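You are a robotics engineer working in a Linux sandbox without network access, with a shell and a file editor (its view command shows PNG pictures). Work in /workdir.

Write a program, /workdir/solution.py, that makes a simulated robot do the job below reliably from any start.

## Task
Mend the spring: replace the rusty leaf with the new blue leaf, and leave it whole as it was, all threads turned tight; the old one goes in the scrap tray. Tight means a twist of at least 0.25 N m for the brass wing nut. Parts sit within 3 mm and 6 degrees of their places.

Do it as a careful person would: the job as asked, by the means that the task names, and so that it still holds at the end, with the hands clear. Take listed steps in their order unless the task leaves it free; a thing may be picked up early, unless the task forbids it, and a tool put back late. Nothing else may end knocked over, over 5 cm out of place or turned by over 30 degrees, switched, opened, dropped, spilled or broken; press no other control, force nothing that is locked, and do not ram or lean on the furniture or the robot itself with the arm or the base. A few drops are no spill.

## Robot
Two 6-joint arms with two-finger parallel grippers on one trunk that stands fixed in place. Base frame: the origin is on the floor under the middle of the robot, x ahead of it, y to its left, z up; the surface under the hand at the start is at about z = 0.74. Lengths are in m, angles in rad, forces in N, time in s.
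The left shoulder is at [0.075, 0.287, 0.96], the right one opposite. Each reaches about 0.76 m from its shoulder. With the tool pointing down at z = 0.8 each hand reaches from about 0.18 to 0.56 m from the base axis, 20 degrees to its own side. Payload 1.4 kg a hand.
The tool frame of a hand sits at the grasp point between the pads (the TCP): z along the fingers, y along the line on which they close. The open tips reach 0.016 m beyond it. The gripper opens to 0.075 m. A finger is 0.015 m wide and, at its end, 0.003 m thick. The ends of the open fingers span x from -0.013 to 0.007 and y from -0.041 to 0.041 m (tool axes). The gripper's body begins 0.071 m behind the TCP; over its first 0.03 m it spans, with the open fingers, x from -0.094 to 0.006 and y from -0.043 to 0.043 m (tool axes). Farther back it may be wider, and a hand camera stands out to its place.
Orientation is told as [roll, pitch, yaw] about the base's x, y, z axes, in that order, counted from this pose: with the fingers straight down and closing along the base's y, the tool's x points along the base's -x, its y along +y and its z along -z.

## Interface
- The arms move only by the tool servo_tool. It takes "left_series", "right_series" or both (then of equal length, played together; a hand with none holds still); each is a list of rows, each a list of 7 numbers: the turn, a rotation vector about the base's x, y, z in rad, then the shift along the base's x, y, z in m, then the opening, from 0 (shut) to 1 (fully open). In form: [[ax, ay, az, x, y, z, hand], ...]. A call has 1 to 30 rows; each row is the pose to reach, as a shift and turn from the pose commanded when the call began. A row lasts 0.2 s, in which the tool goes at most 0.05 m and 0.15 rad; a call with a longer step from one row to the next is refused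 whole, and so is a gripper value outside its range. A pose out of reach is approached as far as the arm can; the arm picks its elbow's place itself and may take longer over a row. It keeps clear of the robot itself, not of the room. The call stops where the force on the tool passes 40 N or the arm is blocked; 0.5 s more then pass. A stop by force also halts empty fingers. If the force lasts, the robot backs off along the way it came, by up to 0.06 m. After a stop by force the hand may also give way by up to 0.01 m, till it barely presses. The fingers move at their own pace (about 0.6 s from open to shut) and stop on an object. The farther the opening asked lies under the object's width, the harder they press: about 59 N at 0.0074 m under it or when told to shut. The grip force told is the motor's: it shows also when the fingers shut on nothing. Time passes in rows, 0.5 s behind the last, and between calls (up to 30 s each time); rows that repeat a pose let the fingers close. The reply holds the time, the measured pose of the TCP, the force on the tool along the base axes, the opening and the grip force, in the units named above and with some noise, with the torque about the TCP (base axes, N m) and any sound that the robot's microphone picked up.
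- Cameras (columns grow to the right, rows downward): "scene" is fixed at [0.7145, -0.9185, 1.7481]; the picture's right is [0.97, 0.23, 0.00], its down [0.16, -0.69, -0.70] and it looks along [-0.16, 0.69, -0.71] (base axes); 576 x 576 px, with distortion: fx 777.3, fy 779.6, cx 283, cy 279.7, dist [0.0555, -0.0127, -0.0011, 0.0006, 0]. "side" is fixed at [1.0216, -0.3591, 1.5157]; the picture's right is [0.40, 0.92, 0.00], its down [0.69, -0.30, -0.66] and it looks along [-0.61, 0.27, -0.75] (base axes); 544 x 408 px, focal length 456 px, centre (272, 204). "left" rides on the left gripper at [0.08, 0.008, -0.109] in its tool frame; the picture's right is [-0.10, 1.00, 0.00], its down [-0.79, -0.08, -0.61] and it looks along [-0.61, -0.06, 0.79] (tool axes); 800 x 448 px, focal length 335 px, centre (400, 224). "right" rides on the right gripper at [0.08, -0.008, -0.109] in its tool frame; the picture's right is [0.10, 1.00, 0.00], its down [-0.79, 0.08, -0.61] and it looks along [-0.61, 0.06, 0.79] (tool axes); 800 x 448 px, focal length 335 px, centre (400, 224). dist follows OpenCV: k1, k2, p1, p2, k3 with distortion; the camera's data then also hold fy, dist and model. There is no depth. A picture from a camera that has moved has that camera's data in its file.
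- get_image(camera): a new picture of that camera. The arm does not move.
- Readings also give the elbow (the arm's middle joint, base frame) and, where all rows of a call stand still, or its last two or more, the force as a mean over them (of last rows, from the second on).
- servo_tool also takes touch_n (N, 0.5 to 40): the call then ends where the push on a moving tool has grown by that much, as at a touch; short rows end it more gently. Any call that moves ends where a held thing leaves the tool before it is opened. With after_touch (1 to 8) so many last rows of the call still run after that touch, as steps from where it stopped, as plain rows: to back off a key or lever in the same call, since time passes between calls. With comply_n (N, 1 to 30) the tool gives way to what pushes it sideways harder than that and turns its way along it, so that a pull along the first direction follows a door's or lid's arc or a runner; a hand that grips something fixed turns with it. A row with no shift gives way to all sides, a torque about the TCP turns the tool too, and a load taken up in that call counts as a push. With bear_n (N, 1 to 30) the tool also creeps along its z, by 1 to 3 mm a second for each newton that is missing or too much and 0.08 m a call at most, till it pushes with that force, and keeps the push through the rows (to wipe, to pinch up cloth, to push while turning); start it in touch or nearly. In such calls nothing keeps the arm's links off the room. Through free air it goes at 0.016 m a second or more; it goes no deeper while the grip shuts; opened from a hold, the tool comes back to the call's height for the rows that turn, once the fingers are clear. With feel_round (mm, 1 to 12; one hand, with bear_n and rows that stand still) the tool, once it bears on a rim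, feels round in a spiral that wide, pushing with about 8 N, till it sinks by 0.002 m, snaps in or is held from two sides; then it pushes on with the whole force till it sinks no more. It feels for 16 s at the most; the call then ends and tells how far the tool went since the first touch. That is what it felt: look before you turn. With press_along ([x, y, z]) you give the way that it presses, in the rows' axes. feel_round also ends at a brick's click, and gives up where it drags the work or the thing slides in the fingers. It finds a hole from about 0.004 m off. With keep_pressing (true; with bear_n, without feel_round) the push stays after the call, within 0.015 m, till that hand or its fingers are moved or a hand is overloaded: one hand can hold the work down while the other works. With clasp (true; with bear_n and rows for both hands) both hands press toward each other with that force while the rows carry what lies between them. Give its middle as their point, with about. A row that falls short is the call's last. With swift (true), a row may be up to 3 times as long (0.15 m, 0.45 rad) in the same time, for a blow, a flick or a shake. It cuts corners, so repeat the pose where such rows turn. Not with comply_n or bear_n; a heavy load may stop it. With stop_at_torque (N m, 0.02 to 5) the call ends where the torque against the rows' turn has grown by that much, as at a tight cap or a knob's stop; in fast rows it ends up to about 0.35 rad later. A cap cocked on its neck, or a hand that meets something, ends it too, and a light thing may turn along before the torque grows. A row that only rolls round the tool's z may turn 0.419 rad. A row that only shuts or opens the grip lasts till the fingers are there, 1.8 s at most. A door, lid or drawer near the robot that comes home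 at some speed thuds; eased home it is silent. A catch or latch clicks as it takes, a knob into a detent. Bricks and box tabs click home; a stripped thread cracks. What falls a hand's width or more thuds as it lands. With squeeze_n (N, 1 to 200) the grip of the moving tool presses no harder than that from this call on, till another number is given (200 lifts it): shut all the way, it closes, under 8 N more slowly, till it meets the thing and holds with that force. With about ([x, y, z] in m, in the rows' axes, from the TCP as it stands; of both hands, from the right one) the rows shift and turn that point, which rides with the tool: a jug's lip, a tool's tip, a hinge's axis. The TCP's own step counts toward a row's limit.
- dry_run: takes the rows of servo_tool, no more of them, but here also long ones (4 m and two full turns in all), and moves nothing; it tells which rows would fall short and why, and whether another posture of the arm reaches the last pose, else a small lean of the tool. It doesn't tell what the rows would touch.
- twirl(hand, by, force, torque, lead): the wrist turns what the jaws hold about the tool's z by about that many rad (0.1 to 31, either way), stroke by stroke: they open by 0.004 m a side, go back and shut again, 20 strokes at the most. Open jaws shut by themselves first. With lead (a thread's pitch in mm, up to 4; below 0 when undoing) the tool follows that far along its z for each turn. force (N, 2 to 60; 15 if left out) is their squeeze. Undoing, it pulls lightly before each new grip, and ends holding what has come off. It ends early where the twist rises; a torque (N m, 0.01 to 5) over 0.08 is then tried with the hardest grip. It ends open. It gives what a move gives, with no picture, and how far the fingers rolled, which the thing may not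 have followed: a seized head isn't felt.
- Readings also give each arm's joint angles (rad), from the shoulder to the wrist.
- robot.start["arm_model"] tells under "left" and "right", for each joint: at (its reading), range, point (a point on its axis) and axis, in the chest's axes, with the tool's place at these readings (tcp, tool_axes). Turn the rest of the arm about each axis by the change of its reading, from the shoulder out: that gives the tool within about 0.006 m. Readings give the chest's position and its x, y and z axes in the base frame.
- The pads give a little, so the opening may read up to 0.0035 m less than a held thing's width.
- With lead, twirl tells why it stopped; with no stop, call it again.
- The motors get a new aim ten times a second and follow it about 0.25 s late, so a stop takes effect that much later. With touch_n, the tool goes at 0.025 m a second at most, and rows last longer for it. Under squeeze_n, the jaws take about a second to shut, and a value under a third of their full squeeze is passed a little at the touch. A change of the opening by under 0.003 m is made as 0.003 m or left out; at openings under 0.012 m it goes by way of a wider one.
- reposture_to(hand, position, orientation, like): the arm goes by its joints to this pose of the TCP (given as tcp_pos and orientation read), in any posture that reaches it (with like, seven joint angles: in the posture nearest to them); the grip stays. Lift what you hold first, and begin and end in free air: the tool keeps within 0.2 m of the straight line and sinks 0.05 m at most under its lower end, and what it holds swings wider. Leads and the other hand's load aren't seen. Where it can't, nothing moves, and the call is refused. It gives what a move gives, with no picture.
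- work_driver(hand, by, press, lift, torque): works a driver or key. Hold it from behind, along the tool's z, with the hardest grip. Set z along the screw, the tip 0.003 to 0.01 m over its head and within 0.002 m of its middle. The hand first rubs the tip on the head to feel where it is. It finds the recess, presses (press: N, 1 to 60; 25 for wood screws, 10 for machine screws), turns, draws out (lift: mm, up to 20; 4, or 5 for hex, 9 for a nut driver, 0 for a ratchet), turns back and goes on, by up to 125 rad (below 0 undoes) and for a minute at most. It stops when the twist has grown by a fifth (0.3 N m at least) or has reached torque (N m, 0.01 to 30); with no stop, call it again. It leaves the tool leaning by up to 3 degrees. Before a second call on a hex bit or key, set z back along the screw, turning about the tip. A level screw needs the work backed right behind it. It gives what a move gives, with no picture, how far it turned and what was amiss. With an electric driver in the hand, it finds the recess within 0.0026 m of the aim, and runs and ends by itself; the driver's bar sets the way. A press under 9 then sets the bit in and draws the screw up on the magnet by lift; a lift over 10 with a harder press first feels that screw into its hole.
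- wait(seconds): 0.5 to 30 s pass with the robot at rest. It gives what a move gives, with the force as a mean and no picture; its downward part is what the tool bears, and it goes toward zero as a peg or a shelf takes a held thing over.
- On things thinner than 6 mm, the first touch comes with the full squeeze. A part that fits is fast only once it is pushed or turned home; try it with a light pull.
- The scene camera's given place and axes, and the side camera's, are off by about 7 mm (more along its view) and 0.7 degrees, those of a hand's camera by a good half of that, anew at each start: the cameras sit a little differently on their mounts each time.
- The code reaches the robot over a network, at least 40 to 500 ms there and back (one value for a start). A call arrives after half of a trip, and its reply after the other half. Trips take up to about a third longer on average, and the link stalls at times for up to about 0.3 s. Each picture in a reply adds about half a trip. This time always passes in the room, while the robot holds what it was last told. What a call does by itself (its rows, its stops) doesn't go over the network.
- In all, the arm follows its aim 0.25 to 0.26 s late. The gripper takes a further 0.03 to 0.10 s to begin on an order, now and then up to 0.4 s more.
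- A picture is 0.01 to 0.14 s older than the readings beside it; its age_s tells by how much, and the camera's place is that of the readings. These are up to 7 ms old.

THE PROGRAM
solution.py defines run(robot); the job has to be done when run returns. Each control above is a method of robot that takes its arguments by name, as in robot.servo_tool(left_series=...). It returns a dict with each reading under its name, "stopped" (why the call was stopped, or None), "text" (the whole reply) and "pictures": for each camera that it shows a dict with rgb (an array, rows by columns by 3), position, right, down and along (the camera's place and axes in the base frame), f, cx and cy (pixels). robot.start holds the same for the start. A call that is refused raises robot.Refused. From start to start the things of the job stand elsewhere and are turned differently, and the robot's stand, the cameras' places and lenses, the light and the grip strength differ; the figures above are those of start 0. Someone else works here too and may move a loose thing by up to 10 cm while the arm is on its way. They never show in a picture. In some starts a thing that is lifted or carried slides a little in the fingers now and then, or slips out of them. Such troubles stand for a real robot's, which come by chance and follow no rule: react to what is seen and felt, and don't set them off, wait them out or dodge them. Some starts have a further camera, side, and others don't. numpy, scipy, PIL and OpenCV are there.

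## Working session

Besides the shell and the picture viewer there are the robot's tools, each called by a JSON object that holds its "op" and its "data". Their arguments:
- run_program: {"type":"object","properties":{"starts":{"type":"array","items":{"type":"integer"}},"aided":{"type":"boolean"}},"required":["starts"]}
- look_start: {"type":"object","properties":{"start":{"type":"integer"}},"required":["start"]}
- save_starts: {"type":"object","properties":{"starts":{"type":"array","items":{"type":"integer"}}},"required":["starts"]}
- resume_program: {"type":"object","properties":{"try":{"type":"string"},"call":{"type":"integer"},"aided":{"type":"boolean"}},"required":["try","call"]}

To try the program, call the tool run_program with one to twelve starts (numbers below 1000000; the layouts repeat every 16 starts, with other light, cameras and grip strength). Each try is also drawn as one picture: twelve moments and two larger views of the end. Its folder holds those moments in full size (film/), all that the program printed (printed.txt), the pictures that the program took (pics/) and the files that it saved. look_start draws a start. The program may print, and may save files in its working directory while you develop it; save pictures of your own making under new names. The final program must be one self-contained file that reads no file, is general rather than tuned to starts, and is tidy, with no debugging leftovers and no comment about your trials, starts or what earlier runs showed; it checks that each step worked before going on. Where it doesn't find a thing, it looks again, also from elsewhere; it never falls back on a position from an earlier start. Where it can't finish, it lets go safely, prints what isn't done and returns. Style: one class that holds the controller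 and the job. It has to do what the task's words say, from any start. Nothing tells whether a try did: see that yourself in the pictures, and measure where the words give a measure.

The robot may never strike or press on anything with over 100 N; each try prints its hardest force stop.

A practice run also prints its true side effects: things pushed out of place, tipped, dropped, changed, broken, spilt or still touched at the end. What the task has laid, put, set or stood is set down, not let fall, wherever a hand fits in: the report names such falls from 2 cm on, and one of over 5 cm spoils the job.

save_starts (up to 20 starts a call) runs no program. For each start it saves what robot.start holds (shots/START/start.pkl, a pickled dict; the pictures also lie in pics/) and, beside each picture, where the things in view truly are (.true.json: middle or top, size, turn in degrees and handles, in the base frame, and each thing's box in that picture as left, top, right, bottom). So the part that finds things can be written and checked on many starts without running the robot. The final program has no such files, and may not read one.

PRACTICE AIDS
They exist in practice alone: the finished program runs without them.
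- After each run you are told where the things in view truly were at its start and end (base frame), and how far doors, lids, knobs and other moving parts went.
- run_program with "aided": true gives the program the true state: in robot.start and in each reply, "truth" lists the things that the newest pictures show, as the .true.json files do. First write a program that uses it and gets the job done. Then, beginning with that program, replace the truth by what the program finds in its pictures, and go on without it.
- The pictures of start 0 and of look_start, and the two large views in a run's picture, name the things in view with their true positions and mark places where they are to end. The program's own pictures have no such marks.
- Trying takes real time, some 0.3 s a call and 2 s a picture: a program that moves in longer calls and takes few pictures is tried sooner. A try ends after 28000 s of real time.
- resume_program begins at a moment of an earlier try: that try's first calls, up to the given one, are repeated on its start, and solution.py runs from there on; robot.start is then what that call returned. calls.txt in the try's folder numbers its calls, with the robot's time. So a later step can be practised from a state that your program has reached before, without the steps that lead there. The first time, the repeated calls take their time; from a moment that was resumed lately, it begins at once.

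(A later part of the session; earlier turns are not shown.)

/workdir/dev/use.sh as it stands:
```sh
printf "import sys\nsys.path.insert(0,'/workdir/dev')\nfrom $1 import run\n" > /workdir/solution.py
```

```bash
cd /workdir; cat src/a_geo.py src/c_kin.py
```

```text
"""Mend a leaf spring: swap its rusty leaf for the blue one.

Lengths are in millimetres. Poses are 4 x 4 matrices in the frame of the spring's stand: x runs
along the spring, y from the pins' heads to their tips, z up from the table. The hand cameras
measure where the hands truly are by fitting a model of the spring to their pictures.
"""
from functools import partial, reduce
from itertools import product
from types import SimpleNamespace

import cv2
import numpy as np
from numpy.linalg import inv, norm
from scipy import ndimage
from scipy.spatial.transform import Rotation

HANDS = ("left", "right")
TABLE_HEIGHT = 740.0
FULL_OPENING = 75.0

# Materials, with the mean and spread of their colours (see material_maps). PLAIN is anything but wood,
# and HOLE is a small patch that is darker than all round it.
WOOD, GREEN, DARK, STEEL, RED, BRASS, RUST, BLUE, PLAIN, HOLE, FINGER = range(11)
COLOURS = np.array([
    [(0.00, 0.01, -0.06), (0.035, 0.05, 0.22)],
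    [(-0.22, 0.09, -0.72), (0.06, 0.05, 0.29)],
    [(-0.02, 0.19, -0.86), (0.045, 0.045, 0.28)],
    [(-0.12, 0.25, -0.20), (0.06, 0.06, 0.33)],
    [(0.87, 0.12, -0.67), (0.17, 0.09, 0.39)],
    [(0.19, -0.65, -0.85), (0.09, 0.22, 0.50)],
    [(0.37, -0.18, -0.58), (0.07, 0.07, 0.26)],
    [(-0.38, 0.62, -0.47), (0.09, 0.09, 0.28)]], np.float32)

CLIP_X = 108.0
BOLT_TOP = 106.0
LEAF_THICKNESS = 8.0
LEAF_HALF_WIDTH = 17.3
PIN_HOLE_Z = 84.5
PIN_MOUTH_Y = -91.0
PIN_HOME_Y = -41.2
TRAY_FLOOR = 4.0
NUT_HUB = (0.0, 0.0, 4.0)
NUT_PITCH = 1.5
NUT_MIDWAY = 96.0
NUT_TIGHT = 0.6
NUT_RIGHTS_ITSELF = 36.0
DRAG_LIFT = 7.0
DRAG_PLAY = 10.0
LEAF_BITE = 5.7
AIMS = np.array([(0, 0), (1, 0), (-1, 0), (0, 1), (0, -1)]) * 1.3
DOWN, INWARD = np.array([(0, 0, -1.0), (0, 1.0, 0)])


# ---------------------------------------------------------------- poses

def frame(rotation=np.eye(3), position=(0, 0, 0)):
    pose = np.eye(4)
    pose[:3, :3], pose[:3, 3] = rotation, position
    return pose


def rotation(vector):
    return cv2.Rodrigues(np.array(vector, float))[0]


def rotation_vector(matrix):
    return Rotation.from_matrix(matrix).as_rotvec()


def shift(x=0.0, y=0.0, z=0.0):
    return frame(position=(x, y, z))


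def turn(axis, degrees):
    return frame(rotation(np.eye(3)["xyz".index(axis)] * np.radians(degrees)))


def carry(pose, points):
    return points @ pose[:3, :3].T + pose[:3, 3]


def nudge(pose, step):
    """The pose shifted by step[:3] and turned about its own origin by step[3:]."""
    return frame(rotation(step[3:]) @ pose[:3, :3], pose[:3, 3] + step[:3])


def gap(start, goal):
    """The step that nudges start into goal."""
    return np.r_[goal[:3, 3] - start[:3, 3], rotation_vector(goal[:3, :3] @ start[:3, :3].T)]


def near(pose, other, millimetres, degrees):
    step = gap(pose, other)
    return norm(step[:3]) < millimetres and norm(step[3:]) < np.radians(degrees)


def heading(pose):
    return np.degrees(np.arctan2(pose[1, 0], pose[0, 0]))


def level(x, y, z, yaw):
    """Level poses, one for each element of the arguments."""
    x, y, z, yaw = (np.ravel(each) for each in np.broadcast_arrays(x, y, z, np.radians(yaw)))
    poses = np.tile(np.eye(4), (len(x), 1, 1))
    poses[:, :3, :3], poses[:, :3, 3] = Rotation.from_rotvec(np.outer(yaw, (0, 0, 1))).as_matrix(), np.c_[x, y, z]
    return poses


def spread(millimetres, degrees):
    """Covariance of a step, from the standard deviations of its shift and its turn."""
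    return np.diag(np.r_[np.ones(3) * millimetres, np.ones(3) * np.radians(degrees)] ** 2)


def grip(position, yaw, lean):
    """A tool pose. At yaw 0 the jaws close along y and a lean points the fingers toward +x."""
    return shift(*position) @ turn("z", yaw) @ turn("y", 180 - lean)


def turned_spread(covariance, pose):
    """The covariance of a step, told in the axes of this pose."""
    axes = np.kron(np.eye(2), pose[:3, :3])
    return axes.T @ covariance @ axes


def pinch(point, yaw, lean, tilt=0.0):
    """The grip that has the lowest corner of the fingertips level with the point, and their middle over it."""
    tips = grip((0, 0, 4.1 * abs(np.sin(np.radians(lean)))), 0, lean) @ shift(-2.4, 0, -15.6)
    return shift(*point) @ turn("z", yaw) @ turn("x", tilt) @ tips


# ---------------------------------------------------------------- shapes

def prism(polygon, low, high, axis=2):
    return np.array([np.insert(np.array(polygon, float), axis, end, 1) for end in (low, high)])


def box(x0, x1, y0, y1, z0, z1):
    return prism([(x0, y0), (x1, y0), (x1, y1), (x0, y1)], z0, z1)


def rod(radius, low, high, axis=2, sides=12):
    angles = (np.arange(sides) + 0.5) * 2 * np.pi / sides
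    return prism(radius * np.c_[np.cos(angles), np.sin(angles)], low, high, axis)


def solid(pieces):
    """Corners, face planes and edges of a body made of convex (material, two rings) pieces."""
    corners, normals, offsets, materials, first, edges = [], [], [], [], [], []
    for material, rings in pieces:
        count, corner, face = rings.shape[1], len(corners), len(normals)
        middle = rings.mean((0, 1))
        sides = [rings[[0, 0, 1, 1], [i, (i + 1) % count, (i + 1) % count, i]] for i in range(count)]
        for polygon in [*rings, *sides]:
            spokes = polygon - polygon.mean(0)
            normal = np.cross(spokes, np.roll(spokes, -1, 0)).sum(0)
            normal *= np.sign(normal @ (polygon.mean(0) - middle)) / norm(normal)
            normals.append(normal)
            offsets.append(normal @ polygon.mean(0))
            materials.append(material)
        for i in range(count):
            j = (i + 1) % count
            edges += [(corner + i, corner + j, face, face + 2 + i),
                      (corner + count + i, corner + count + j, face + 1, face + 2 + i),
                      (corner + j, corner + count + j, face + 2 + i, face + 2 + j)]
        first.append(face)
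        corners += list(rings.reshape(-1, 3))
    points = [np.linspace(corners[i], corners[j], int(norm(corners[j] - corners[i]) / 12) + 2) for i, j, _, _ in edges]
    return SimpleNamespace(
        hulls=[rings.reshape(-1, 3) for _, rings in pieces], points=np.unique(np.vstack(points).round(), axis=0),
        corners=np.array(corners), normals=np.array(normals), offsets=np.array(offsets),
        materials=np.array(materials), first=np.array(first), edges=np.array(edges),
        piece=np.searchsorted(first, np.arange(len(normals)), "right") - 1)


def leaf_pieces(half_length, material, top=0.0, tip_width=11.1):
    """An arched leaf, with the middle of its upper face at the height top."""
    stations = np.r_[np.linspace(23.5, half_length - 14, int(half_length / 32) + 1), half_length]
    rings = []
    for x in np.r_[-stations[::-1], stations]:
        width = tip_width if abs(x) == half_length else LEAF_HALF_WIDTH
        run = abs(x) - 23.5
        z = top - run ** 2 / 1070 + 2.65 * (run / 200) ** 3
        rings.append([(x, -width, z), (x, width, z),
                      (x, width, z - LEAF_THICKNESS), (x, -width, z - LEAF_THICKNESS)])
    return [(material, np.array(rings[i:i + 2])) for i in range(len(rings) - 1)]


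def leaf_solid(half_length, material):
    """A loose leaf: its flat middle is cut into wedges round the bolt hole."""
    pieces, hole = leaf_pieces(half_length, material), rod(5.7, 0, 1)[0, :, :2]
    rim = np.clip(8 * hole, (-23.5, -LEAF_HALF_WIDTH), (23.5, LEAF_HALF_WIDTH))
    del pieces[len(pieces) // 2]
    leaf = solid(pieces + [(material, prism([hole[i - 1], rim[i - 1], rim[i], hole[i]], -LEAF_THICKNESS, 0))
                           for i in range(len(hole))])
    leaf.materials[leaf.first[len(pieces):] + 5] = HOLE
    return leaf


def stand_solid():
    """The base plate with the bolt, the clips and the two leaves that stay on it."""
    pieces = [(GREEN, box(-255, 255, -40, 40, 0, 4)), (GREEN, box(-21.8, 21.8, -14.2, 14.2, 4, 60)),
              (STEEL, rod(4.1, 68, BOLT_TOP))]
    for x in (1, -1):
        pieces.append((STEEL, rod(5.6, -25.9, 25.9, 1) + [222.6 * x, 0, 20.5]))
        for y in (1, -1):
            flare = [(18.3, 88.8), (21.1, 88.8), (23.6, 97), (20.8, 97)]
            pieces += [(material, rings * [x, y, 1]) for material, rings in (
                (STEEL, rod(6.5, 4, 11.2, sides=6) + [170, 29.2, 0]),
                (GREEN, box(210, 235.2, 20.1, 25.7, 4, 31.5)),
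                (STEEL, box(CLIP_X - 11, CLIP_X + 11, 18.3, 21.1, 48.6, 88.8)),
                (STEEL, prism(flare, CLIP_X - 11, CLIP_X + 11, 0)))]
    return solid(pieces + leaf_pieces(224.4, DARK, 68, LEAF_HALF_WIDTH) + leaf_pieces(165, DARK, 76))


def pin_solid():
    """A pin along y, with the outer end of its head at the origin."""
    point = np.array([rod(2.7, 66, 70, 1)[0], rod(1.5, 66, 70, 1)[1]])
    return solid([(RED, box(-6.8, 6.8, 0, 20, -6.8, 6.8)), (STEEL, rod(2.7, 20, 66, 1)), (STEEL, point)])


def nut_solid():
    wing = prism([(11.3, 4.3), (23.9, 9.6), (23.9, 23.5), (21.4, 24.8), (15, 24.8), (8.7, 12.8)], -2.3, 2.3, 1)
    return solid([(BRASS, rod(10.4, 0, 12.4, sides=20)), (BRASS, wing), (BRASS, wing * [-1, 1, 1])])


def tipped_nut(tilt, roll=0.0):
    """The pose in which the nut touches the table when its axis is tilted so far."""
    pose = turn("x", tilt) @ turn("z", roll)
    return shift(z=-carry(pose, nut_solid().corners)[:, 2].min()) @ pose


def tray_solid():
    walls = [box(152, 155, -50, 50, 0, 25), box(-155, 155, 47, 50, 0, 25)]
    return solid([(STEEL, box(-152, 152, -47, 47, 0, 4))] + [(PLAIN, wall * [k, k, 1]) for wall in walls for k in (1, -1)])


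def trunk_solid():
    """The slab that carries the arms, and the arms' feet, in the base frame."""
    return solid([(PLAIN, box(-80, 163, -428, 428, 798, 860))]
                 + [(PLAIN, rod(48, 860, 1000, sides=8) + [60, y, 0]) for y in (300, -300)])


def hand_points(hand, opening):
    """Points on the outside of a whole hand, with its camera and wrist, in the tool frame."""
    finger = np.array([box(-1.7, 6.5, 0, 3.5, 15.6, 0)[0], box(-75, 6.5, 0, 27, -62, 0)[0]]) + [0, opening / 2, 0]
    camera = box(70, 102, -6, 22, -135, -100) * [1, 1 if hand == "left" else -1, 1]
    return solid([(FINGER, rings) for rings in (
        finger, finger * [1, -1, 1], camera, box(0, 70, -5, 5, -128, -118), box(-76, -12, -32, 32, -230, -101),
        box(-94, 6, -43, 43, -101, -70), box(-94, 6, -14, 14, -71, -70))]).points


def gripper_solid(hand, opening):
    """The fingers and their rail in the tool frame."""
    mirror = 1 if hand == "left" else -1
    levels = (15.6, 2, -6.5, -35, -50.6, -61.7)
    backs = (-1.7, -12.9, -21.5, -46.5, -64.1, -74.9)
    insides = (0, -0.4, 0.2, 1.8, 3.4, 4.2)
    pieces = [box(-80, -1.8, -38.1, 38.1, -100, -70.2),
              (box(-60, 5.2, -35.3, 24.7, -70.1, -63.2) + [0, opening / 2, 0]) * [1, mirror, 1]]
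    for side, ridge, bevel, outsides in ((-1, 0.4, 0.5, (3.5, 6.1, 6.7, 18.1, 25, 26.6)),
                                         (1, -0.8, 3.0, (3.2, 5.8, 8.6, 20.4, 26.7, 26.9))):
        rings = [[(6.5, inside, z), (6.5, outside - (0.5 if z > 0 else bevel), z),
                  (6.0 if z > 0 else ridge, outside, z), (back, inside + 0.2, z), (back, inside, z)]
                 for z, back, inside, outside in zip(levels, backs, insides, outsides)]
        rings = (np.array(rings) + [0, opening / 2, 0]) * [1, side * mirror, 1]
        pieces += [rings[i:i + 2] for i in range(len(rings) - 1)]
    return solid([(FINGER, rings) for rings in pieces])


# ---------------------------------------------------------------- arms

JOINT_FRICTION = np.array([3.3, 11, 6, 5.5, 6, 5]) * 1e-3   # rad by which a joint trails its command
JOINT_STIFFNESS = np.array([80, 80, 80, 20, 10, 10]) * 1e3   # N mm per rad
LEAST_ELBOW = 0.42   # rad; a straighter arm gains no reach and is hard to steer


def reading_pose(reply, hand):
    axes = Rotation.from_euler("xyz", reply[hand + "_orientation"]).as_matrix() @ np.diag([-1, 1, -1])
    return frame(axes, np.array(reply[hand + "_tcp_pos"]) * 1000)


def read_arm(start, hand):
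    """An arm's joints in the base frame, and what the controller keeps about it."""
    model = {key: np.array(value) for key, value in start["arm_model"][hand].items()}
    real = norm(model["axis"], axis=1) > 0.5
    chest = frame(Rotation.from_matrix(np.array(start["chest axes"]).T).as_matrix(),
                  np.array(start["chest position"]) * 1000)
    axes, joints, limits = model["axis"][real] @ chest[:3, :3].T, model["at"][real], model["range"][real].T
    limits[0, 2] = LEAST_ELBOW
    return SimpleNamespace(
        real=real, zero=joints, limits=limits,
        points=carry(chest, model["point"][real] * 1000), axes=axes / norm(axes, axis=1)[:, None],
        tool=chest @ frame(Rotation.from_matrix(model["tool_axes"].T).as_matrix(), model["tcp"] * 1000),
        joints=joints, command=joints, aim=joints, lead=np.zeros(6), sag=np.zeros(6), travel=0.0, load=0.0,
        opening=FULL_OPENING, let_go=FULL_OPENING, held=None, grasped=None, parked=False, setbacks=[])


def forward(arm, joints):
    """The tool's pose as the motors tell it, and its Jacobian."""
    pose, points, axes = np.eye(4), [], []
    for point, axis, angle in zip(arm.points, arm.axes, joints - arm.zero):
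        points.append(carry(pose, point))
        axes.append(pose[:3, :3] @ axis)
        swing = rotation(axis * angle)
        pose = pose @ frame(swing, point - swing @ point)
    pose, points, axes = pose @ arm.tool, np.array(points), np.array(axes)
    return pose, np.vstack([np.cross(axes, pose[:3, 3] - points).T, axes.T])


def inverse(arm, goal, joints, slack=0.0):
    """The joint angles that come nearest to the goal, within this slack of their limits."""
    weights, low, high = np.array([1, 1, 1, 300, 300, 300]), arm.limits[0] - slack, arm.limits[1] + slack
    for _ in range(40):
        pose, jacobian = forward(arm, joints)
        error, jacobian = weights * gap(pose, goal), weights[:, None] * jacobian
        for _ in range(3):
            step = np.linalg.solve(jacobian.T @ jacobian + 40 * np.eye(6), jacobian.T @ error)
            jacobian = jacobian * np.where(step < 0, joints > low, joints < high)
        moved = np.clip(joints + step * 0.3 / max(0.3, np.abs(step).max()), low, high)
        if np.abs(moved - joints).max() < 2e-5:
            break
        joints = moved
    return joints


def in_short_steps(arm, commands):
    """The commands after the first, with more between those that lie too far apart for one row."""
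    poses, filled = [forward(arm, joints)[0] for joints in commands], []
    for i in range(1, len(commands)):
        step = gap(poses[i - 1], poses[i])
        pieces = int(max(norm(step[:3]) / 44, norm(step[3:]) / 0.14)) + 1
        filled += list(np.linspace(commands[i - 1], commands[i], pieces + 1)[1:])
    return filled


def friction_lead(lead, change):
    """By how much the commands must lead the joints after this change; a reversal first takes up the slack."""
    sense, way = np.sign(change), np.abs(change)
    lead = lead + sense * np.maximum(0.8 * JOINT_FRICTION - sense * lead, 0) * (1 - np.exp(-way / 0.0015))
    return lead + (sense * JOINT_FRICTION - lead) * (1 - np.exp(-way / 0.03))


def strain(arm, poses, daring=0.0):
    """How near each tool pose in the base frame is to the arm's limits; infinite within a margin that daring uses up."""
    wrist = poses[:, :3, :3] @ (-44, 0, -166) + poses[:, :3, 3] - (*arm.points[0, :2], arm.points[1, 2])
    outward = wrist * (1, 1, 0) / norm(wrist[:, :2], axis=1)[:, None]
    sideways = np.cross((0, 0, 1), outward)
    hinge = np.cross(sideways, poses[:, :3, 2])
    hinge /= norm(hinge, axis=1)[:, None]
    pointing = np.cross(hinge, sideways)
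    span = wrist - 74 * pointing - 20 * outward
    length = norm(span, axis=1)
    forearm = np.arcsin(span[:, 2] / length) - np.arccos(np.clip((length - 6200 / length) / 504, -1, 1))
    bend = np.degrees(forearm - np.arctan2(pointing[:, 2], (pointing * outward).sum(1)))
    roll = np.degrees(np.arccos(np.clip((hinge * poses[:, :3, 0]).sum(1), -1, 1)))
    cost = (np.maximum(length - 400, 0) / 60) ** 2 + (np.maximum(roll - 90, 0) / 15) ** 2
    able = (170 < length) & (length < 503 + 8 * daring) & (roll < 111 + 4 * daring) & (bend < 98 + 2 * daring)
    return np.where(able, cost, np.inf)


def error_basis(pose, jacobian):
    """How a step of the stand, of each joint and of the tool on its wrist moves the tool."""
    stand = np.eye(6)
    stand[:3, 3:] = np.cross(np.eye(3), pose[:3, 3]).T
    return np.hstack([stand, jacobian, np.kron(np.eye(2), pose[:3, :3])])


def error_variances(node, others):
    """How much of each term of error_basis a posture shares with the others."""
    same_arm = np.array([other.hand == node.hand for other in others])[:, None]
    same_load = np.array([other.load == node.load for other in others])[:, None]
    apart = norm(np.array([other.joints for other in others]) - node.joints, axis=1)[:, None]
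    since = np.abs(np.array([other.travel for other in others]) - node.travel)[:, None]
    alike, recent = np.exp(-0.5 * (apart / 0.8) ** 2), np.exp(-since / 1.0)
    joints = np.radians([1.5, 1, 1, 2, 2, 2]) ** 2 + np.radians([0.2, 0.3, 0.3, 0.5, 0.5, 0.5]) ** 2 * alike
    joints = joints + np.radians([0.02, 0.15, 0.15, 0.2, 0.1, 0.1]) ** 2 * same_load
    tool = np.diag(spread(2.5, 0.7)) + np.diag(spread(1.5, 0.3)) * alike + np.diag(spread(0.4, 0.15)) * recent
    stand = np.tile(np.diag(spread((25, 25, 8), (0.5, 0.5, 3))), (len(others), 1))
    return np.hstack([stand, joints * same_arm, tool * same_arm])


# ---------------------------------------------------------------- room

CELL = 4.0
AXES = (*[np.arange(-520, 521, CELL, np.float32)] * 2, np.arange(0, 300, CELL, np.float32))
AMPLE = 24.0
TRUNK = trunk_solid()


def stamp(field, shape, pose):
    """Enter a body in a field, which holds each cell's distance from the nearest thing."""
    normals = shape.normals @ pose[:3, :3].T
    planes = np.c_[normals, shape.offsets + normals @ pose[:3, 3]].astype(np.float32)
    for piece, corners in enumerate(shape.hulls):
        corners = carry(pose, corners)
        spans = tuple(slice(*np.searchsorted(axis, (along.min() - AMPLE, along.max() + AMPLE)))
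                      for axis, along in zip(AXES, corners.T))
        x, y, z = np.ix_(*(axis[span] for axis, span in zip(AXES, spans)))
        distance = reduce(np.maximum, (a * x + b * y + (c * z - d) for a, b, c, d in planes[shape.piece == piece]))
        field[spans] = np.minimum(field[spans], distance)


def overhead(field):
    """The field for things that come down or go up: each cell counts what lies above it too."""
    return np.minimum.accumulate(field[..., ::-1], 2)[..., ::-1].copy()


def clearance(field, poses, points):
    """For each pose, the least value that the field has at the points carried by it."""
    least = [np.zeros(0)]
    for first in range(0, len(poses), 2000):
        some = poses[first:first + 2000]
        places = some[:, :3, :3] @ points.T + some[:, :3, 3:] - [[axis[0]] for axis in AXES]
        least.append(ndimage.map_coordinates(field, places.transpose(1, 0, 2) / CELL, order=1, mode="nearest").min(1))
    return np.concatenate(least)


def crowding(room, least, enough):
    return np.where(room > least, 6 * (np.maximum(enough - room, 0) / (enough - least)) ** 2, np.inf)


def flood(start, costs):
    """The cheapest sum of costs from the start to each cell of a grid, by steps between neighbours."""
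    while True:
        sums = np.minimum(start, ndimage.minimum_filter(start, 3, mode="nearest") + costs)
        if (sums == start).all():
            return sums
        start = sums


def trace_back(sums, cell):
    """The cells on the cheapest way from the start of a flood to this cell."""
    way, padded = [np.array(cell)], np.pad(sums, 1, constant_values=np.inf)
    while sums[tuple(way[0])] > 0:
        around = padded[tuple(slice(i, i + 3) for i in way[0])]
        way.insert(0, way[0] + np.unravel_index(around.argmin(), around.shape) - 1)
    return np.array(way)
```

```bash
cd /workdir; echo 's.bite=8.8' > dev/pre.txt; sh dev/use.sh k; cat solution.py; cat dev/lg.sh; cat dev/build.sh
```

```text
import sys
sys.path.insert(0,'/workdir/dev')
from k import run
# lg.sh RUN FROM TO : log between two calls, compact
awk -v a=$2 -v b=$3 '/^  #/{n=substr($1,2)+0} /^    fit [0-9]/{n=substr($2,1,3)+0; if(length($2)>9&&substr($2,4,1)!="_")n=substr($2,1,4)+0} n>=a&&n<=b' /workdir/runs/$1/log.txt | grep "^  #\|^    fit\|^    meas\|^Trouble\|^===\|^  plan" | sed 's/^ *//;s/_left//;s/  */ /g;s/score /s/;s/agree /a/;s/ [0-9.]*s$//;s/ t[0-9]* / /;s/ M \[[^]]*\]//;s/\([0-9]\)\.\([] ]\)/\1\2/g;s/ | [-0-9. ]*\] F/] F/' | cut -c1-${4:-130}
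cd /workdir; python3 - <<'P'
import glob
open('solution.py','w').write('\n\n\n'.join(open(f).read().strip('\n') for f in sorted(glob.glob('src/[abcd]*.py')))+'\n\n'+open('src/e_job.py').read().strip('\n')+'\n')
P
python3 -c "import solution" && wc -l solution.py; awk 'length>120{print FILENAME": "FNR": "length}' solution.py
```

{"op": "resume_program", "data": {"try": "044_start413", "call": 193}}

```text
start 413: the program ran to its end; ended at 602 s after 76 calls; force stops 0; side effects: none; picture: runs/046_start413/film.png
truly, at the start (base frame, m): long black leaf middle [0.47, 0.046, 0.804], turned -45.0 degrees; blue leaf middle [0.24, 0.139, 0.749], turned -52.0 degrees; short black leaf middle [0.47, 0.046, 0.826], turned -45.0 degrees; red clip pin middle [0.389, 0.118, 0.824], turned -45.0 degrees; red clip pin middle [0.542, -0.035, 0.824], turned -45.0 degrees; brass wing nut middle [0.47, 0.046, 0.844], turned -45.0 degrees; rusty leaf middle [0.47, 0.046, 0.815], turned -45.0 degrees; scrap top [0.566, -0.24, 0.744], turned -45.0 degrees; leaflet middle [0.565, 0.268, 0.873], turned -25.0 degrees; scrap tray middle [0.566, -0.24, 0.752], turned -45.0 degrees
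truly, at the end (base frame, m): long black leaf middle [0.47, 0.046, 0.804], turned -45.0 degrees; blue leaf middle [0.251, 0.074, 0.749], turned -73.0 degrees; short black leaf middle [0.497, 0.098, 0.749], turned -24.0 degrees; red clip pin middle [0.342, -0.132, 0.747], turned -135.0 degrees; red clip pin middle [0.431, -0.222, 0.747], turned -121.0 degrees; brass wing nut middle [0.339, -0.061, 0.752], turned -60.0 degrees; rusty leaf middle [0.551, -0.231, 0.753], turned 139.0 degrees; scrap top [0.566, -0.24, 0.744], turned -45.0 degrees; scrap tray middle [0.566, -0.24, 0.752], turned -45.0 degrees; leaflet middle [0.565, 0.268, 0.873], turned -25.0 degrees
[#199 the fingers have caught the leaf below too] [#212 stopped in row 7 (left hand): the held thing left the tool; the commanded pose is now the ] [#220 the short leaf is not where it was] 5:#226 6:#269 t=602 real=118
```

```bash
cd /workdir; sh dev/lg.sh 046_start413 193 228 170
```

```text
#194 l -> (-4 0 124) off [1.6 1.0 2.0] F [ 1 -0 2] w 53.5 
fit 195 stand n 313 s0.84 a0.75 [0.5 0.2 0.3 | -0.45 -0.41 0.41]
fit 195 short leaf n 257 s0.86 a0.88 [0.4 0.1 0.1 | 0.25 0.20 0.11]
meas short leaf 0.76 (0.4 0.1 92.1 | 0.2 0.2 0.1) 
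#196 l -> (-4 0 100) off [-1.0 -0.8 0.2] F [-1 -1 1] w 53.5 
#197 open left 0 -> 34.8 f 59
#198 l -> (-5 -1 122) off [-0.1 0.4 -15.9] F [ 1 0 -12] w 34.8 
#199 l -> (-5 -1 100) off [-0.3 -0.7 0.3] F [4 1 4] w 34.8 
Trouble: the fingers have caught the leaf below too
#201 l -> (-5 -2 100) off [0.0 -0.1 -0.0] F [3 2 2] w 34.8 
#202 open left 53 -> 52.8 f 0
#203 l -> (-5 -2 135) off [-1.8 -0.3 -1.7] F [-1 0 -2] w 52.8 
=== step 5 take off the short leaf
#204 l -> (-48 -84 165) off [-0.3 0.3 -1.5] F [2 1 0] w 59.8 
fit 205 stand n 877 s0.76 a0.69 [-0.7 -2.2 -1.2 | 0.73 -0.60 -0.06]
fit 205 short leaf n 260 s0.92 a0.89 [-0.8 -0.3 -0.4 | -0.69 -0.18 -0.36]
meas short leaf 0.82 (-0.8 -0.3 91.6 | -0.7 -0.2 -0.3) 
#206 l -> (-8 -0 125) off [0.0 -0.8 1.6] F [ 0 -1 3] w 52.8 
fit 207 stand n 250 s0.83 a0.69 [-0.0 0.7 0.3 | -0.41 -0.19 0.46]
fit 207 short leaf n 223 s0.90 a0.86 [0.1 -0.2 0.0 | 0.52 -0.05 0.24]
meas short leaf 0.78 (0.1 -0.2 92.0 | 0.5 -0.0 -0.1) 
#208 l -> (-7 -0 101) off [-0.1 0.1 0.5] F [-0 0 2] w 52.8 
#209 open left 0 -> 34.8 f 59
#210 l -> (-7 -1 123) off [0.4 0.2 -1.4] F [ 1 -0 -6] w 34.8 
#211 l -> (-7 -1 136) off [-5.1 -0.7 -3.5] F [-0 -1 -7] w 34.8 
#212 l -> (-35 94 46) off [11.4 6.6 101.3] F [0 1 3] w 0.0 stopped in row 7 (left hand): the held thing left the tool; the commanded pose is now the measured one 
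Trouble: stopped in row 7 (left hand): the held thing left the tool; the commanded pose is now the measured one
#214 l -> (-23 100 147) off [0.3 -0.2 0.2] F [-1 -0 0] w 0.0 
#215 open left 53 -> 53.0 f 0
#216 l -> (-23 100 182) off [-0.1 -0.8 -0.8] F [ 1 1 -2] w 53.0 
=== step 5 take off the short leaf
#217 l -> (-63 20 165) off [2.9 0.2 2.0] F [0 0 1] w 60.0 
fit 218 stand n 770 s0.87 a0.75 [-0.1 1.3 -0.1 | -0.26 -0.19 0.09]
fit 218 short leaf n 205 s0.54 a0.20 [-1.0 -1.3 -1.8 | -0.17 -0.87 1.79]
meas short leaf 0.00 (0.0 0.0 92.0 | 0.0 0.0 15.1) 
fit 218 short leaf n 136 s0.61 a0.57 [-0.1 -1.6 -19.5 | 3.22 -3.66 -16.72]
meas short leaf 0.00 (0.0 0.0 92.0 | 0.0 0.0 15.1) 
fit 218 short leaf n 206 s0.65 a0.52 [-3.1 -4.7 -11.0 | 1.44 8.13 -11.83]
meas short leaf 0.34 (-1.7 -5.3 81.0 | 0.6 8.2 3.3) 
#219 l -> (-3 -5 115) off [1.6 0.7 1.9] F [0 1 1] w 53.0 
fit 220 stand n 732 s0.77 a0.77 [-0.7 -0.9 2.4 | 0.14 -0.27 -0.08]
fit 220 short leaf n 283 s0.48 a0.19 [-0.3 1.1 0.6 | -0.25 0.25 2.05]
meas short leaf 0.00 (0.0 0.0 92.0 | 0.0 0.0 3.2) 
fit 220 short leaf n 184 s0.57 a0.21 [0.2 -1.3 -9.8 | 1.26 -3.41 4.53]
meas short leaf 0.00 (0.0 0.0 92.0 | 0.0 0.0 3.2) 
fit 220 short leaf n 143 s0.57 a0.23 [2.3 -1.9 -14.9 | 0.47 -5.95 5.38]
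meas short leaf 0.00 (0.0 0.0 92.0 | 0.0 0.0 3.2) 
Trouble: the short leaf is not where it was
#222 l -> (-1 -4 149) off [0.2 -0.1 -1.3] F [-2 -0 -1] w 53.0 
=== step 5 take off the short leaf
#223 l -> (-48 -82 165) off [-0.2 0.5 0.2] F [ 4 -0 0] w 60.0 
fit 224 stand n 903 s0.81 a0.78 [0.1 -0.1 1.3 | -0.18 -0.00 0.05]
fit 224 short leaf n 250 s0.50 a0.39 [-0.1 0.0 -1.0 | -0.71 0.02 -2.83]
meas short leaf 0.00 (0.0 0.0 92.0 | 0.0 0.0 3.2) 
fit 224 short leaf n 91 s0.72 a0.20 [-0.4 -0.0 -24.0 | 1.17 -2.01 0.01]
meas short leaf 0.00 (0.0 0.0 92.0 | 0.0 0.0 3.2) 
fit 224 short leaf n 169 s0.80 a0.33 [-17.5 -3.5 -26.7 | -15.95 3.69 8.42]
meas short leaf 0.00 (0.0 0.0 92.0 | 0.0 0.0 3.2) 
#225 l -> (-9 -32 187) off [-0.1 0.8 -0.2] F [-5 0 -1] w 60.0 
fit 226 stand n 1250 s0.86 a0.88 [-0.3 0.4 -0.2 | 0.35 -0.27 -0.04]
fit 226 short leaf n 391 s0.50 a0.17 [0.6 -1.0 -0.5 | -0.43 0.29 0.53]
meas short leaf 0.00 (0.0 0.0 92.0 | 0.0 0.0 3.2) 
fit 226 short leaf n 180 s0.56 a0.10 [-0.5 0.1 -16.9 | -0.70 -3.11 -18.76]
meas short leaf 0.00 (0.0 0.0 92.0 | 0.0 0.0 3.2) 
fit 226 short leaf n 328 s0.57 a0.13 [16.1 5.6 1.2 | -6.93 -0.26 -20.86]
meas short leaf 0.00 (0.0 0.0 92.0 | 0.0 0.0 3.2) 
fit 226 short leaf n 177 s0.81 a0.61 [0.0 0.6 0.1 | -0.13 0.10 0.57]
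meas short leaf 0.49 (-17.3 55.6 11.3 | -0.1 0.1 20.6) 
fit 226 short leaf n 143 s0.82 a0.76 [0.2 -0.4 5.3 | -0.91 0.17 0.61]
meas short leaf 0.62 (-16.8 54.7 16.5 | -0.9 0.2 20.6) 
fit 226 short leaf n 199 s0.82 a0.74 [0.6 -1.4 9.1 | 4.73 -1.88 0.59]
meas short leaf 0.61 (-16.1 53.9 20.3 | 4.7 -1.9 20.5) 
fit 226 short leaf n 197 s0.85 a0.76 [-0.0 -0.0 0.6 | 0.12 -0.47 -0.02]
meas short leaf 0.65 (-16.1 53.8 20.9 | 4.8 -2.4 20.5) 
fit 226 short leaf n 150 s0.82 a0.80 [-0.1 1.5 -0.1 | -0.14 0.04 -1.37]
meas short leaf 0.66 (-17.6 56.5 0.1 | 179.9 -0.0 -158.6) 
=== step 6 put the rusty leaf in the tray
#227 l -> (-4 0 117) off [-0.2 -0.4 -0.4] F [2 0 1] w 53.0 
fit 228 stand n 301 s0.82 a0.73 [-3.3 0.6 2.1 | -0.19 -0.36 -0.04]
fit 228 rusty leaf n 260 s0.95 a0.83 [-1.2 0.1 1.0 | -0.22 -0.15 0.02]
meas rusty leaf 0.79 (-1.2 0.1 85.0 | -0.2 -0.1 0.0) 
```

```bash
cd /workdir; ls runs/046_start413/ov_22[4-9]* runs/046_start413/ov_23*; cat dev/mont.py
```

```text
runs/046_start413/ov_224_left.jpg
runs/046_start413/ov_226_left.jpg
runs/046_start413/ov_228_left.jpg
runs/046_start413/ov_237_left.jpg
import cv2,sys,numpy as np
def mont(files,out,cols=2,scale=1.0,crop=None):
    import os
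    ims=[]
    if os.path.exists(out): os.remove(out)
    files=[f for f in files if not isinstance(f,str) or os.path.exists(f)]
    for f in files:
        im=cv2.imread(f) if isinstance(f,str) else f
        if crop: im=im[crop[1]:crop[3],crop[0]:crop[2]]
        im=cv2.resize(im,None,fx=scale,fy=scale,interpolation=cv2.INTER_CUBIC if scale>=1 else cv2.INTER_AREA)
        if isinstance(f,str): cv2.putText(im,f.split('/')[-1][:-4],(5,18),0,.6,(0,255,255),2)
        ims.append(im)
    h=max(i.shape[0] for i in ims);w=max(i.shape[1] for i in ims)
    rows=-(-len(ims)//cols); C=np.zeros((h*rows,w*cols,3),np.uint8)
    for k,i in enumerate(ims): C[k//cols*h:k//cols*h+i.shape[0],k%cols*w:k%cols*w+i.shape[1]]=i
    cv2.imwrite(out,C)
if __name__=='__main__':
    a=sys.argv[1:]; crop=None
    if ',' in a[3]: crop=[int(x) for x in a.pop(3).split(',')]
    mont(a[3:],'/workdir/view/'+a[0]+'.png',int(a[1]),float(a[2]),crop)
```

View /workdir/runs/046_start413/film.png

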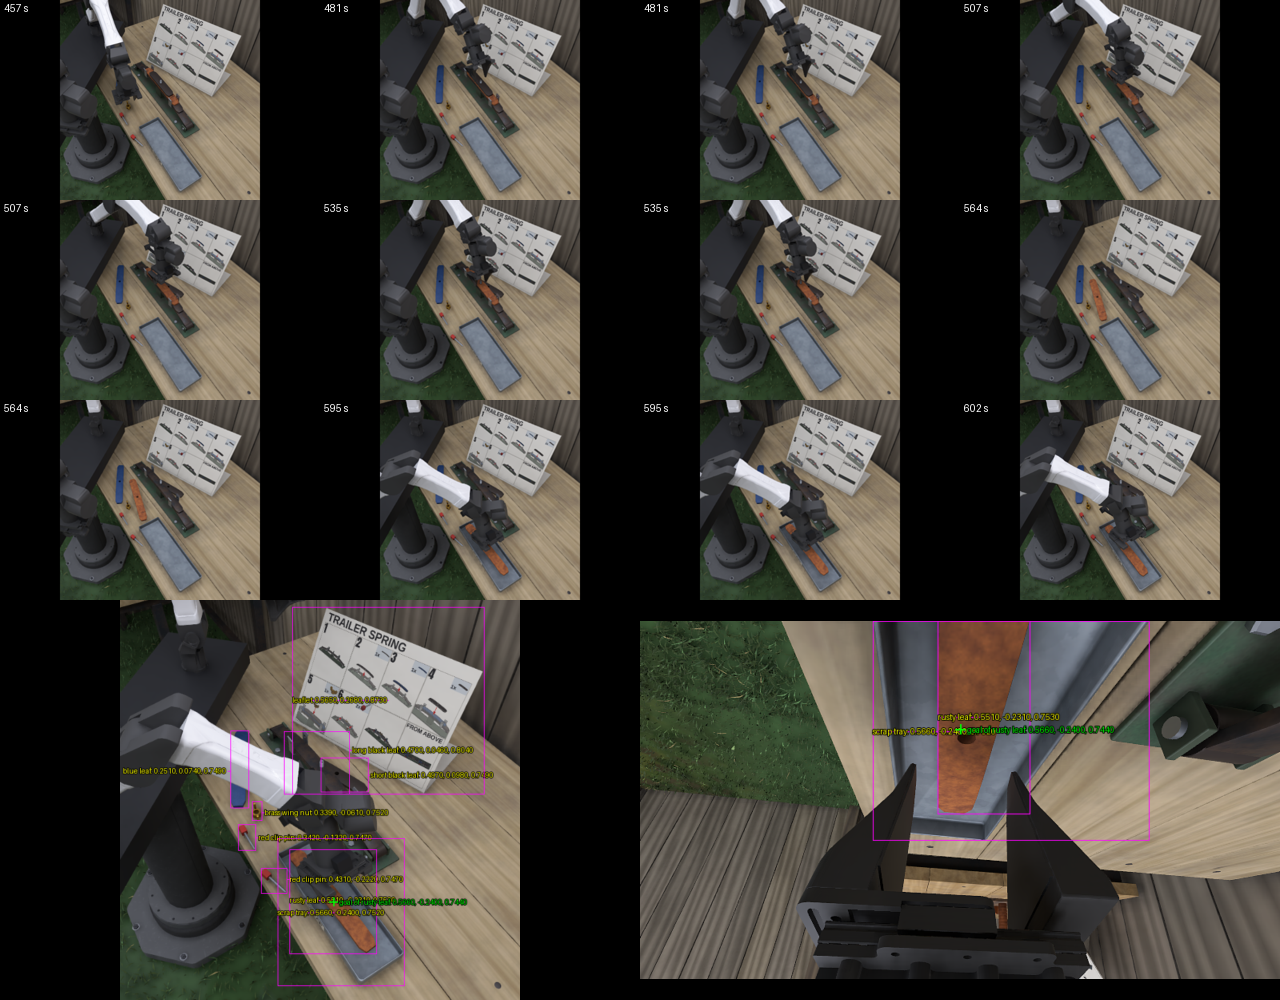

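```bash
cd /workdir; python3 dev/mont.py a 2 1.0 runs/046_start413/ov_226_left.jpg runs/046_start413/ov_228_left.jpg runs/046_start413/ov_237_left.jpg runs/046_start413/ov_224_left.jpg
```

```text
(no output)
```

View /workdir/view/a.png

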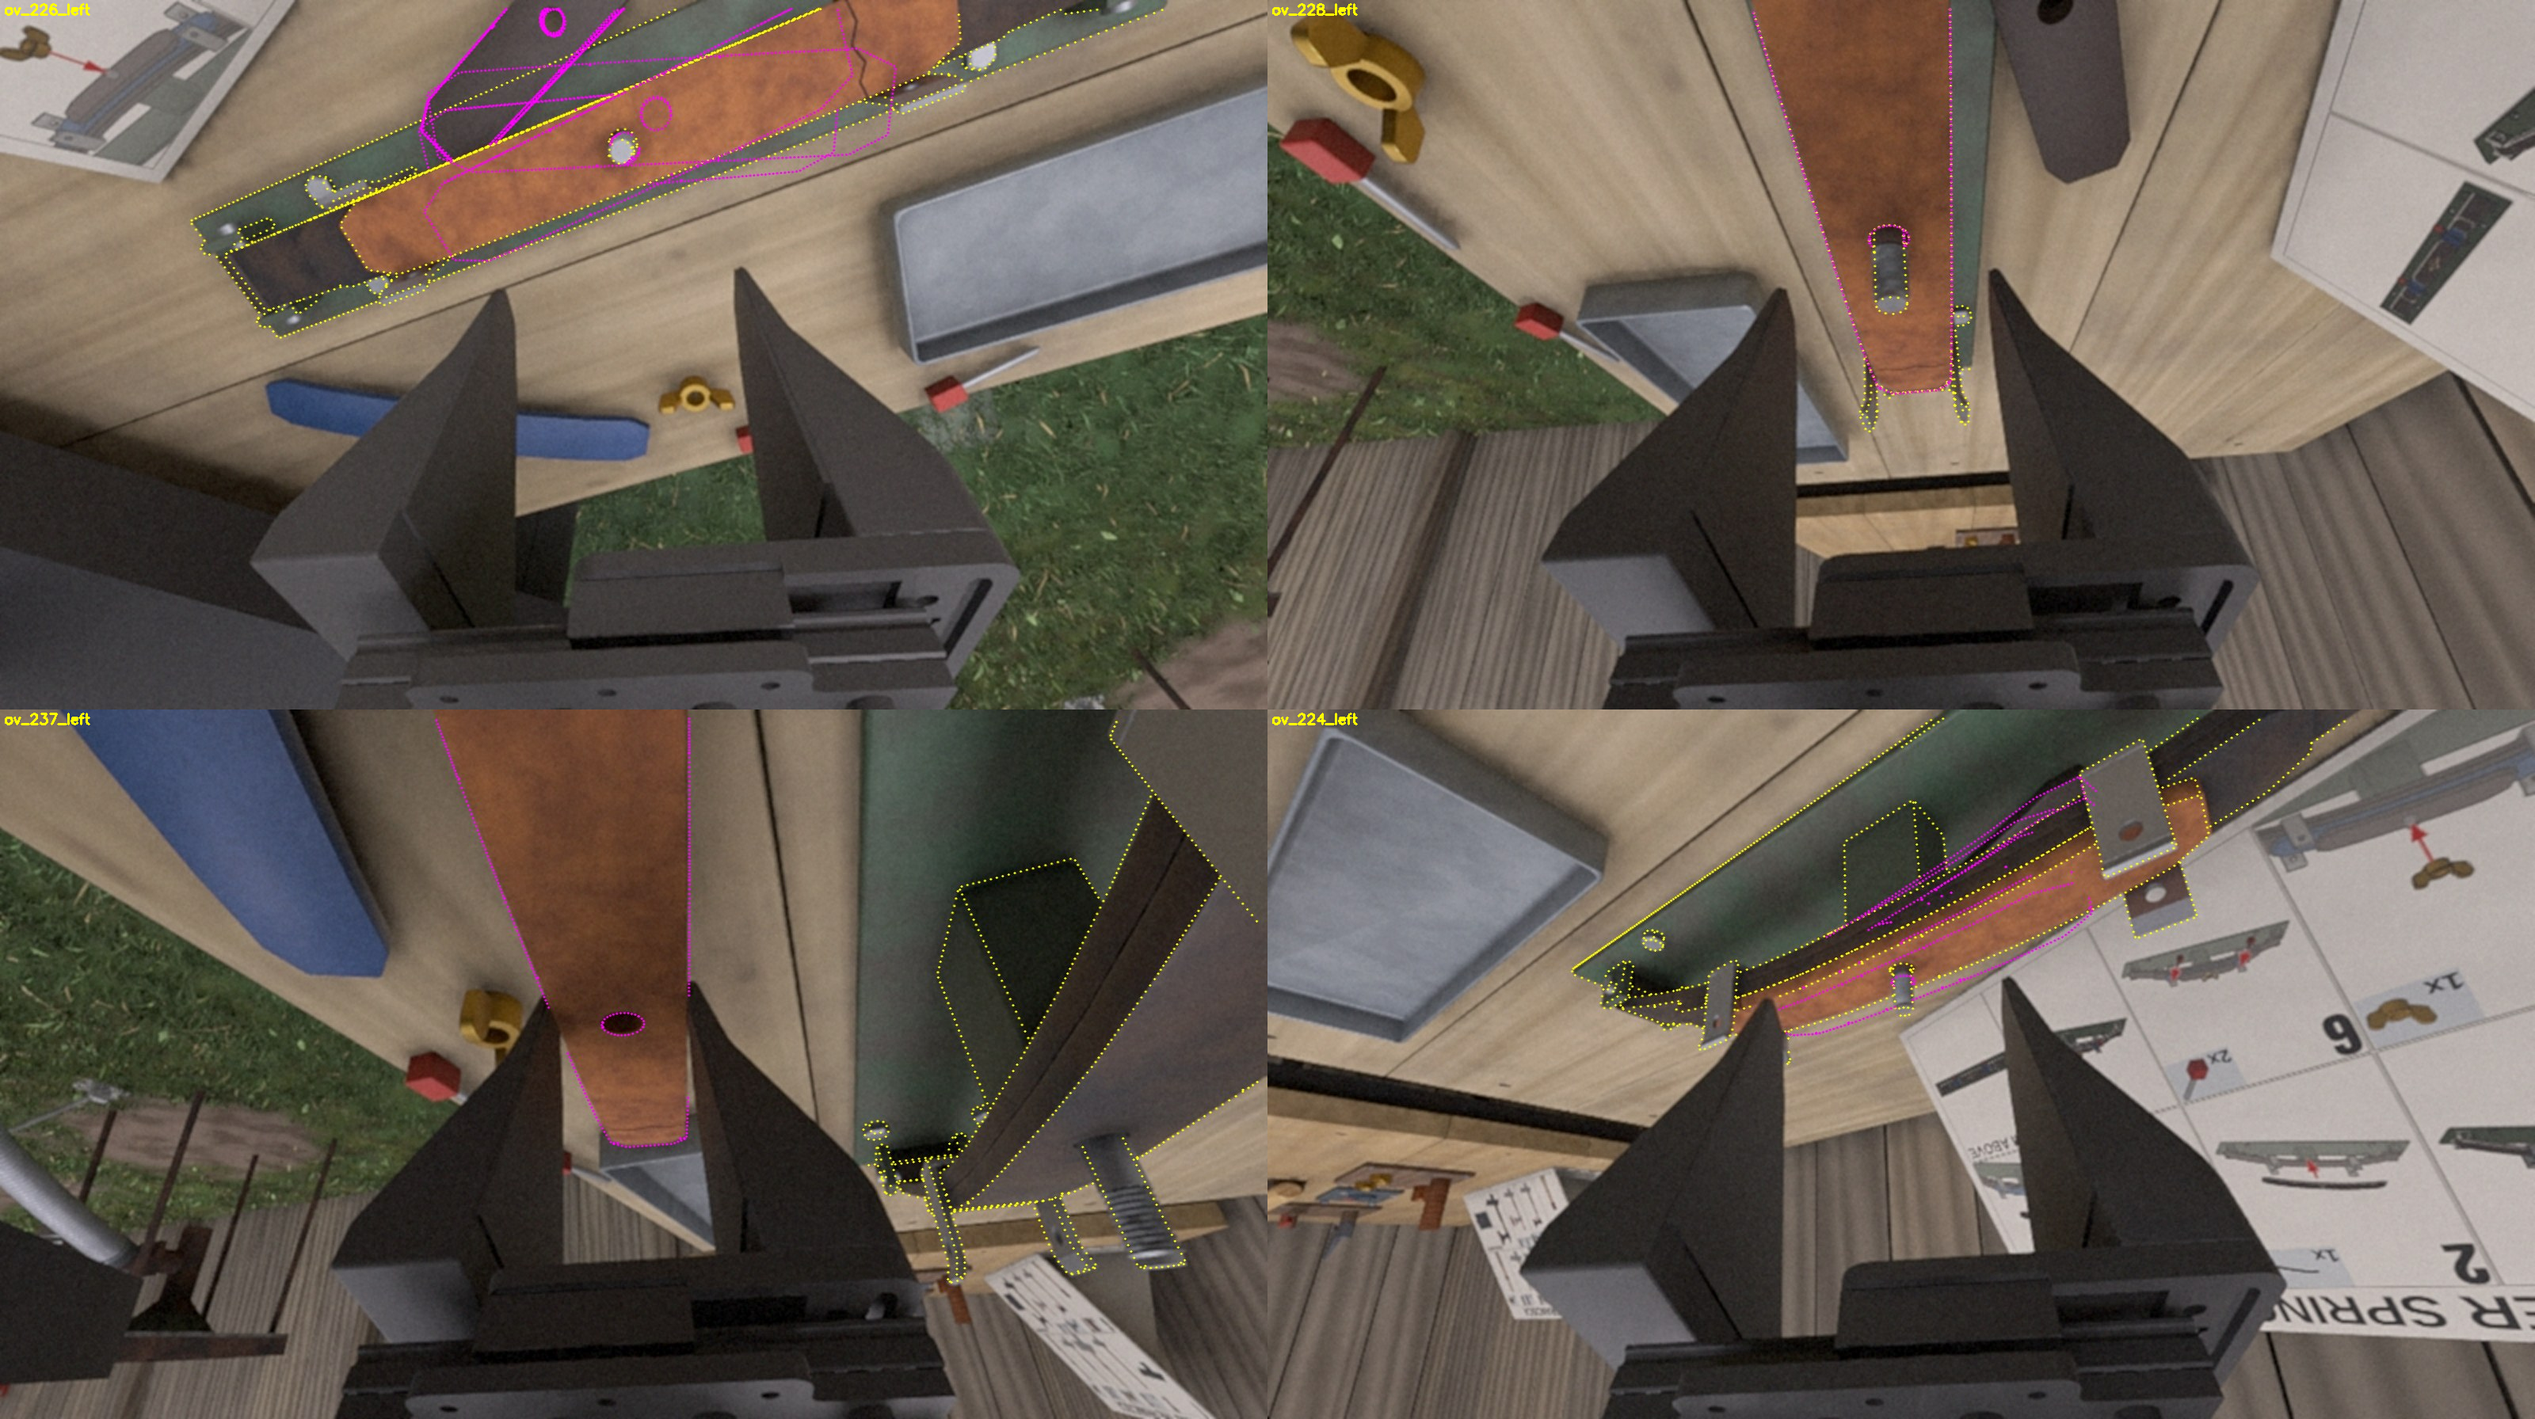

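```bash
cd /workdir; : > dev/pre.txt; cat dev/drop.txt
```

```text
0 0
```

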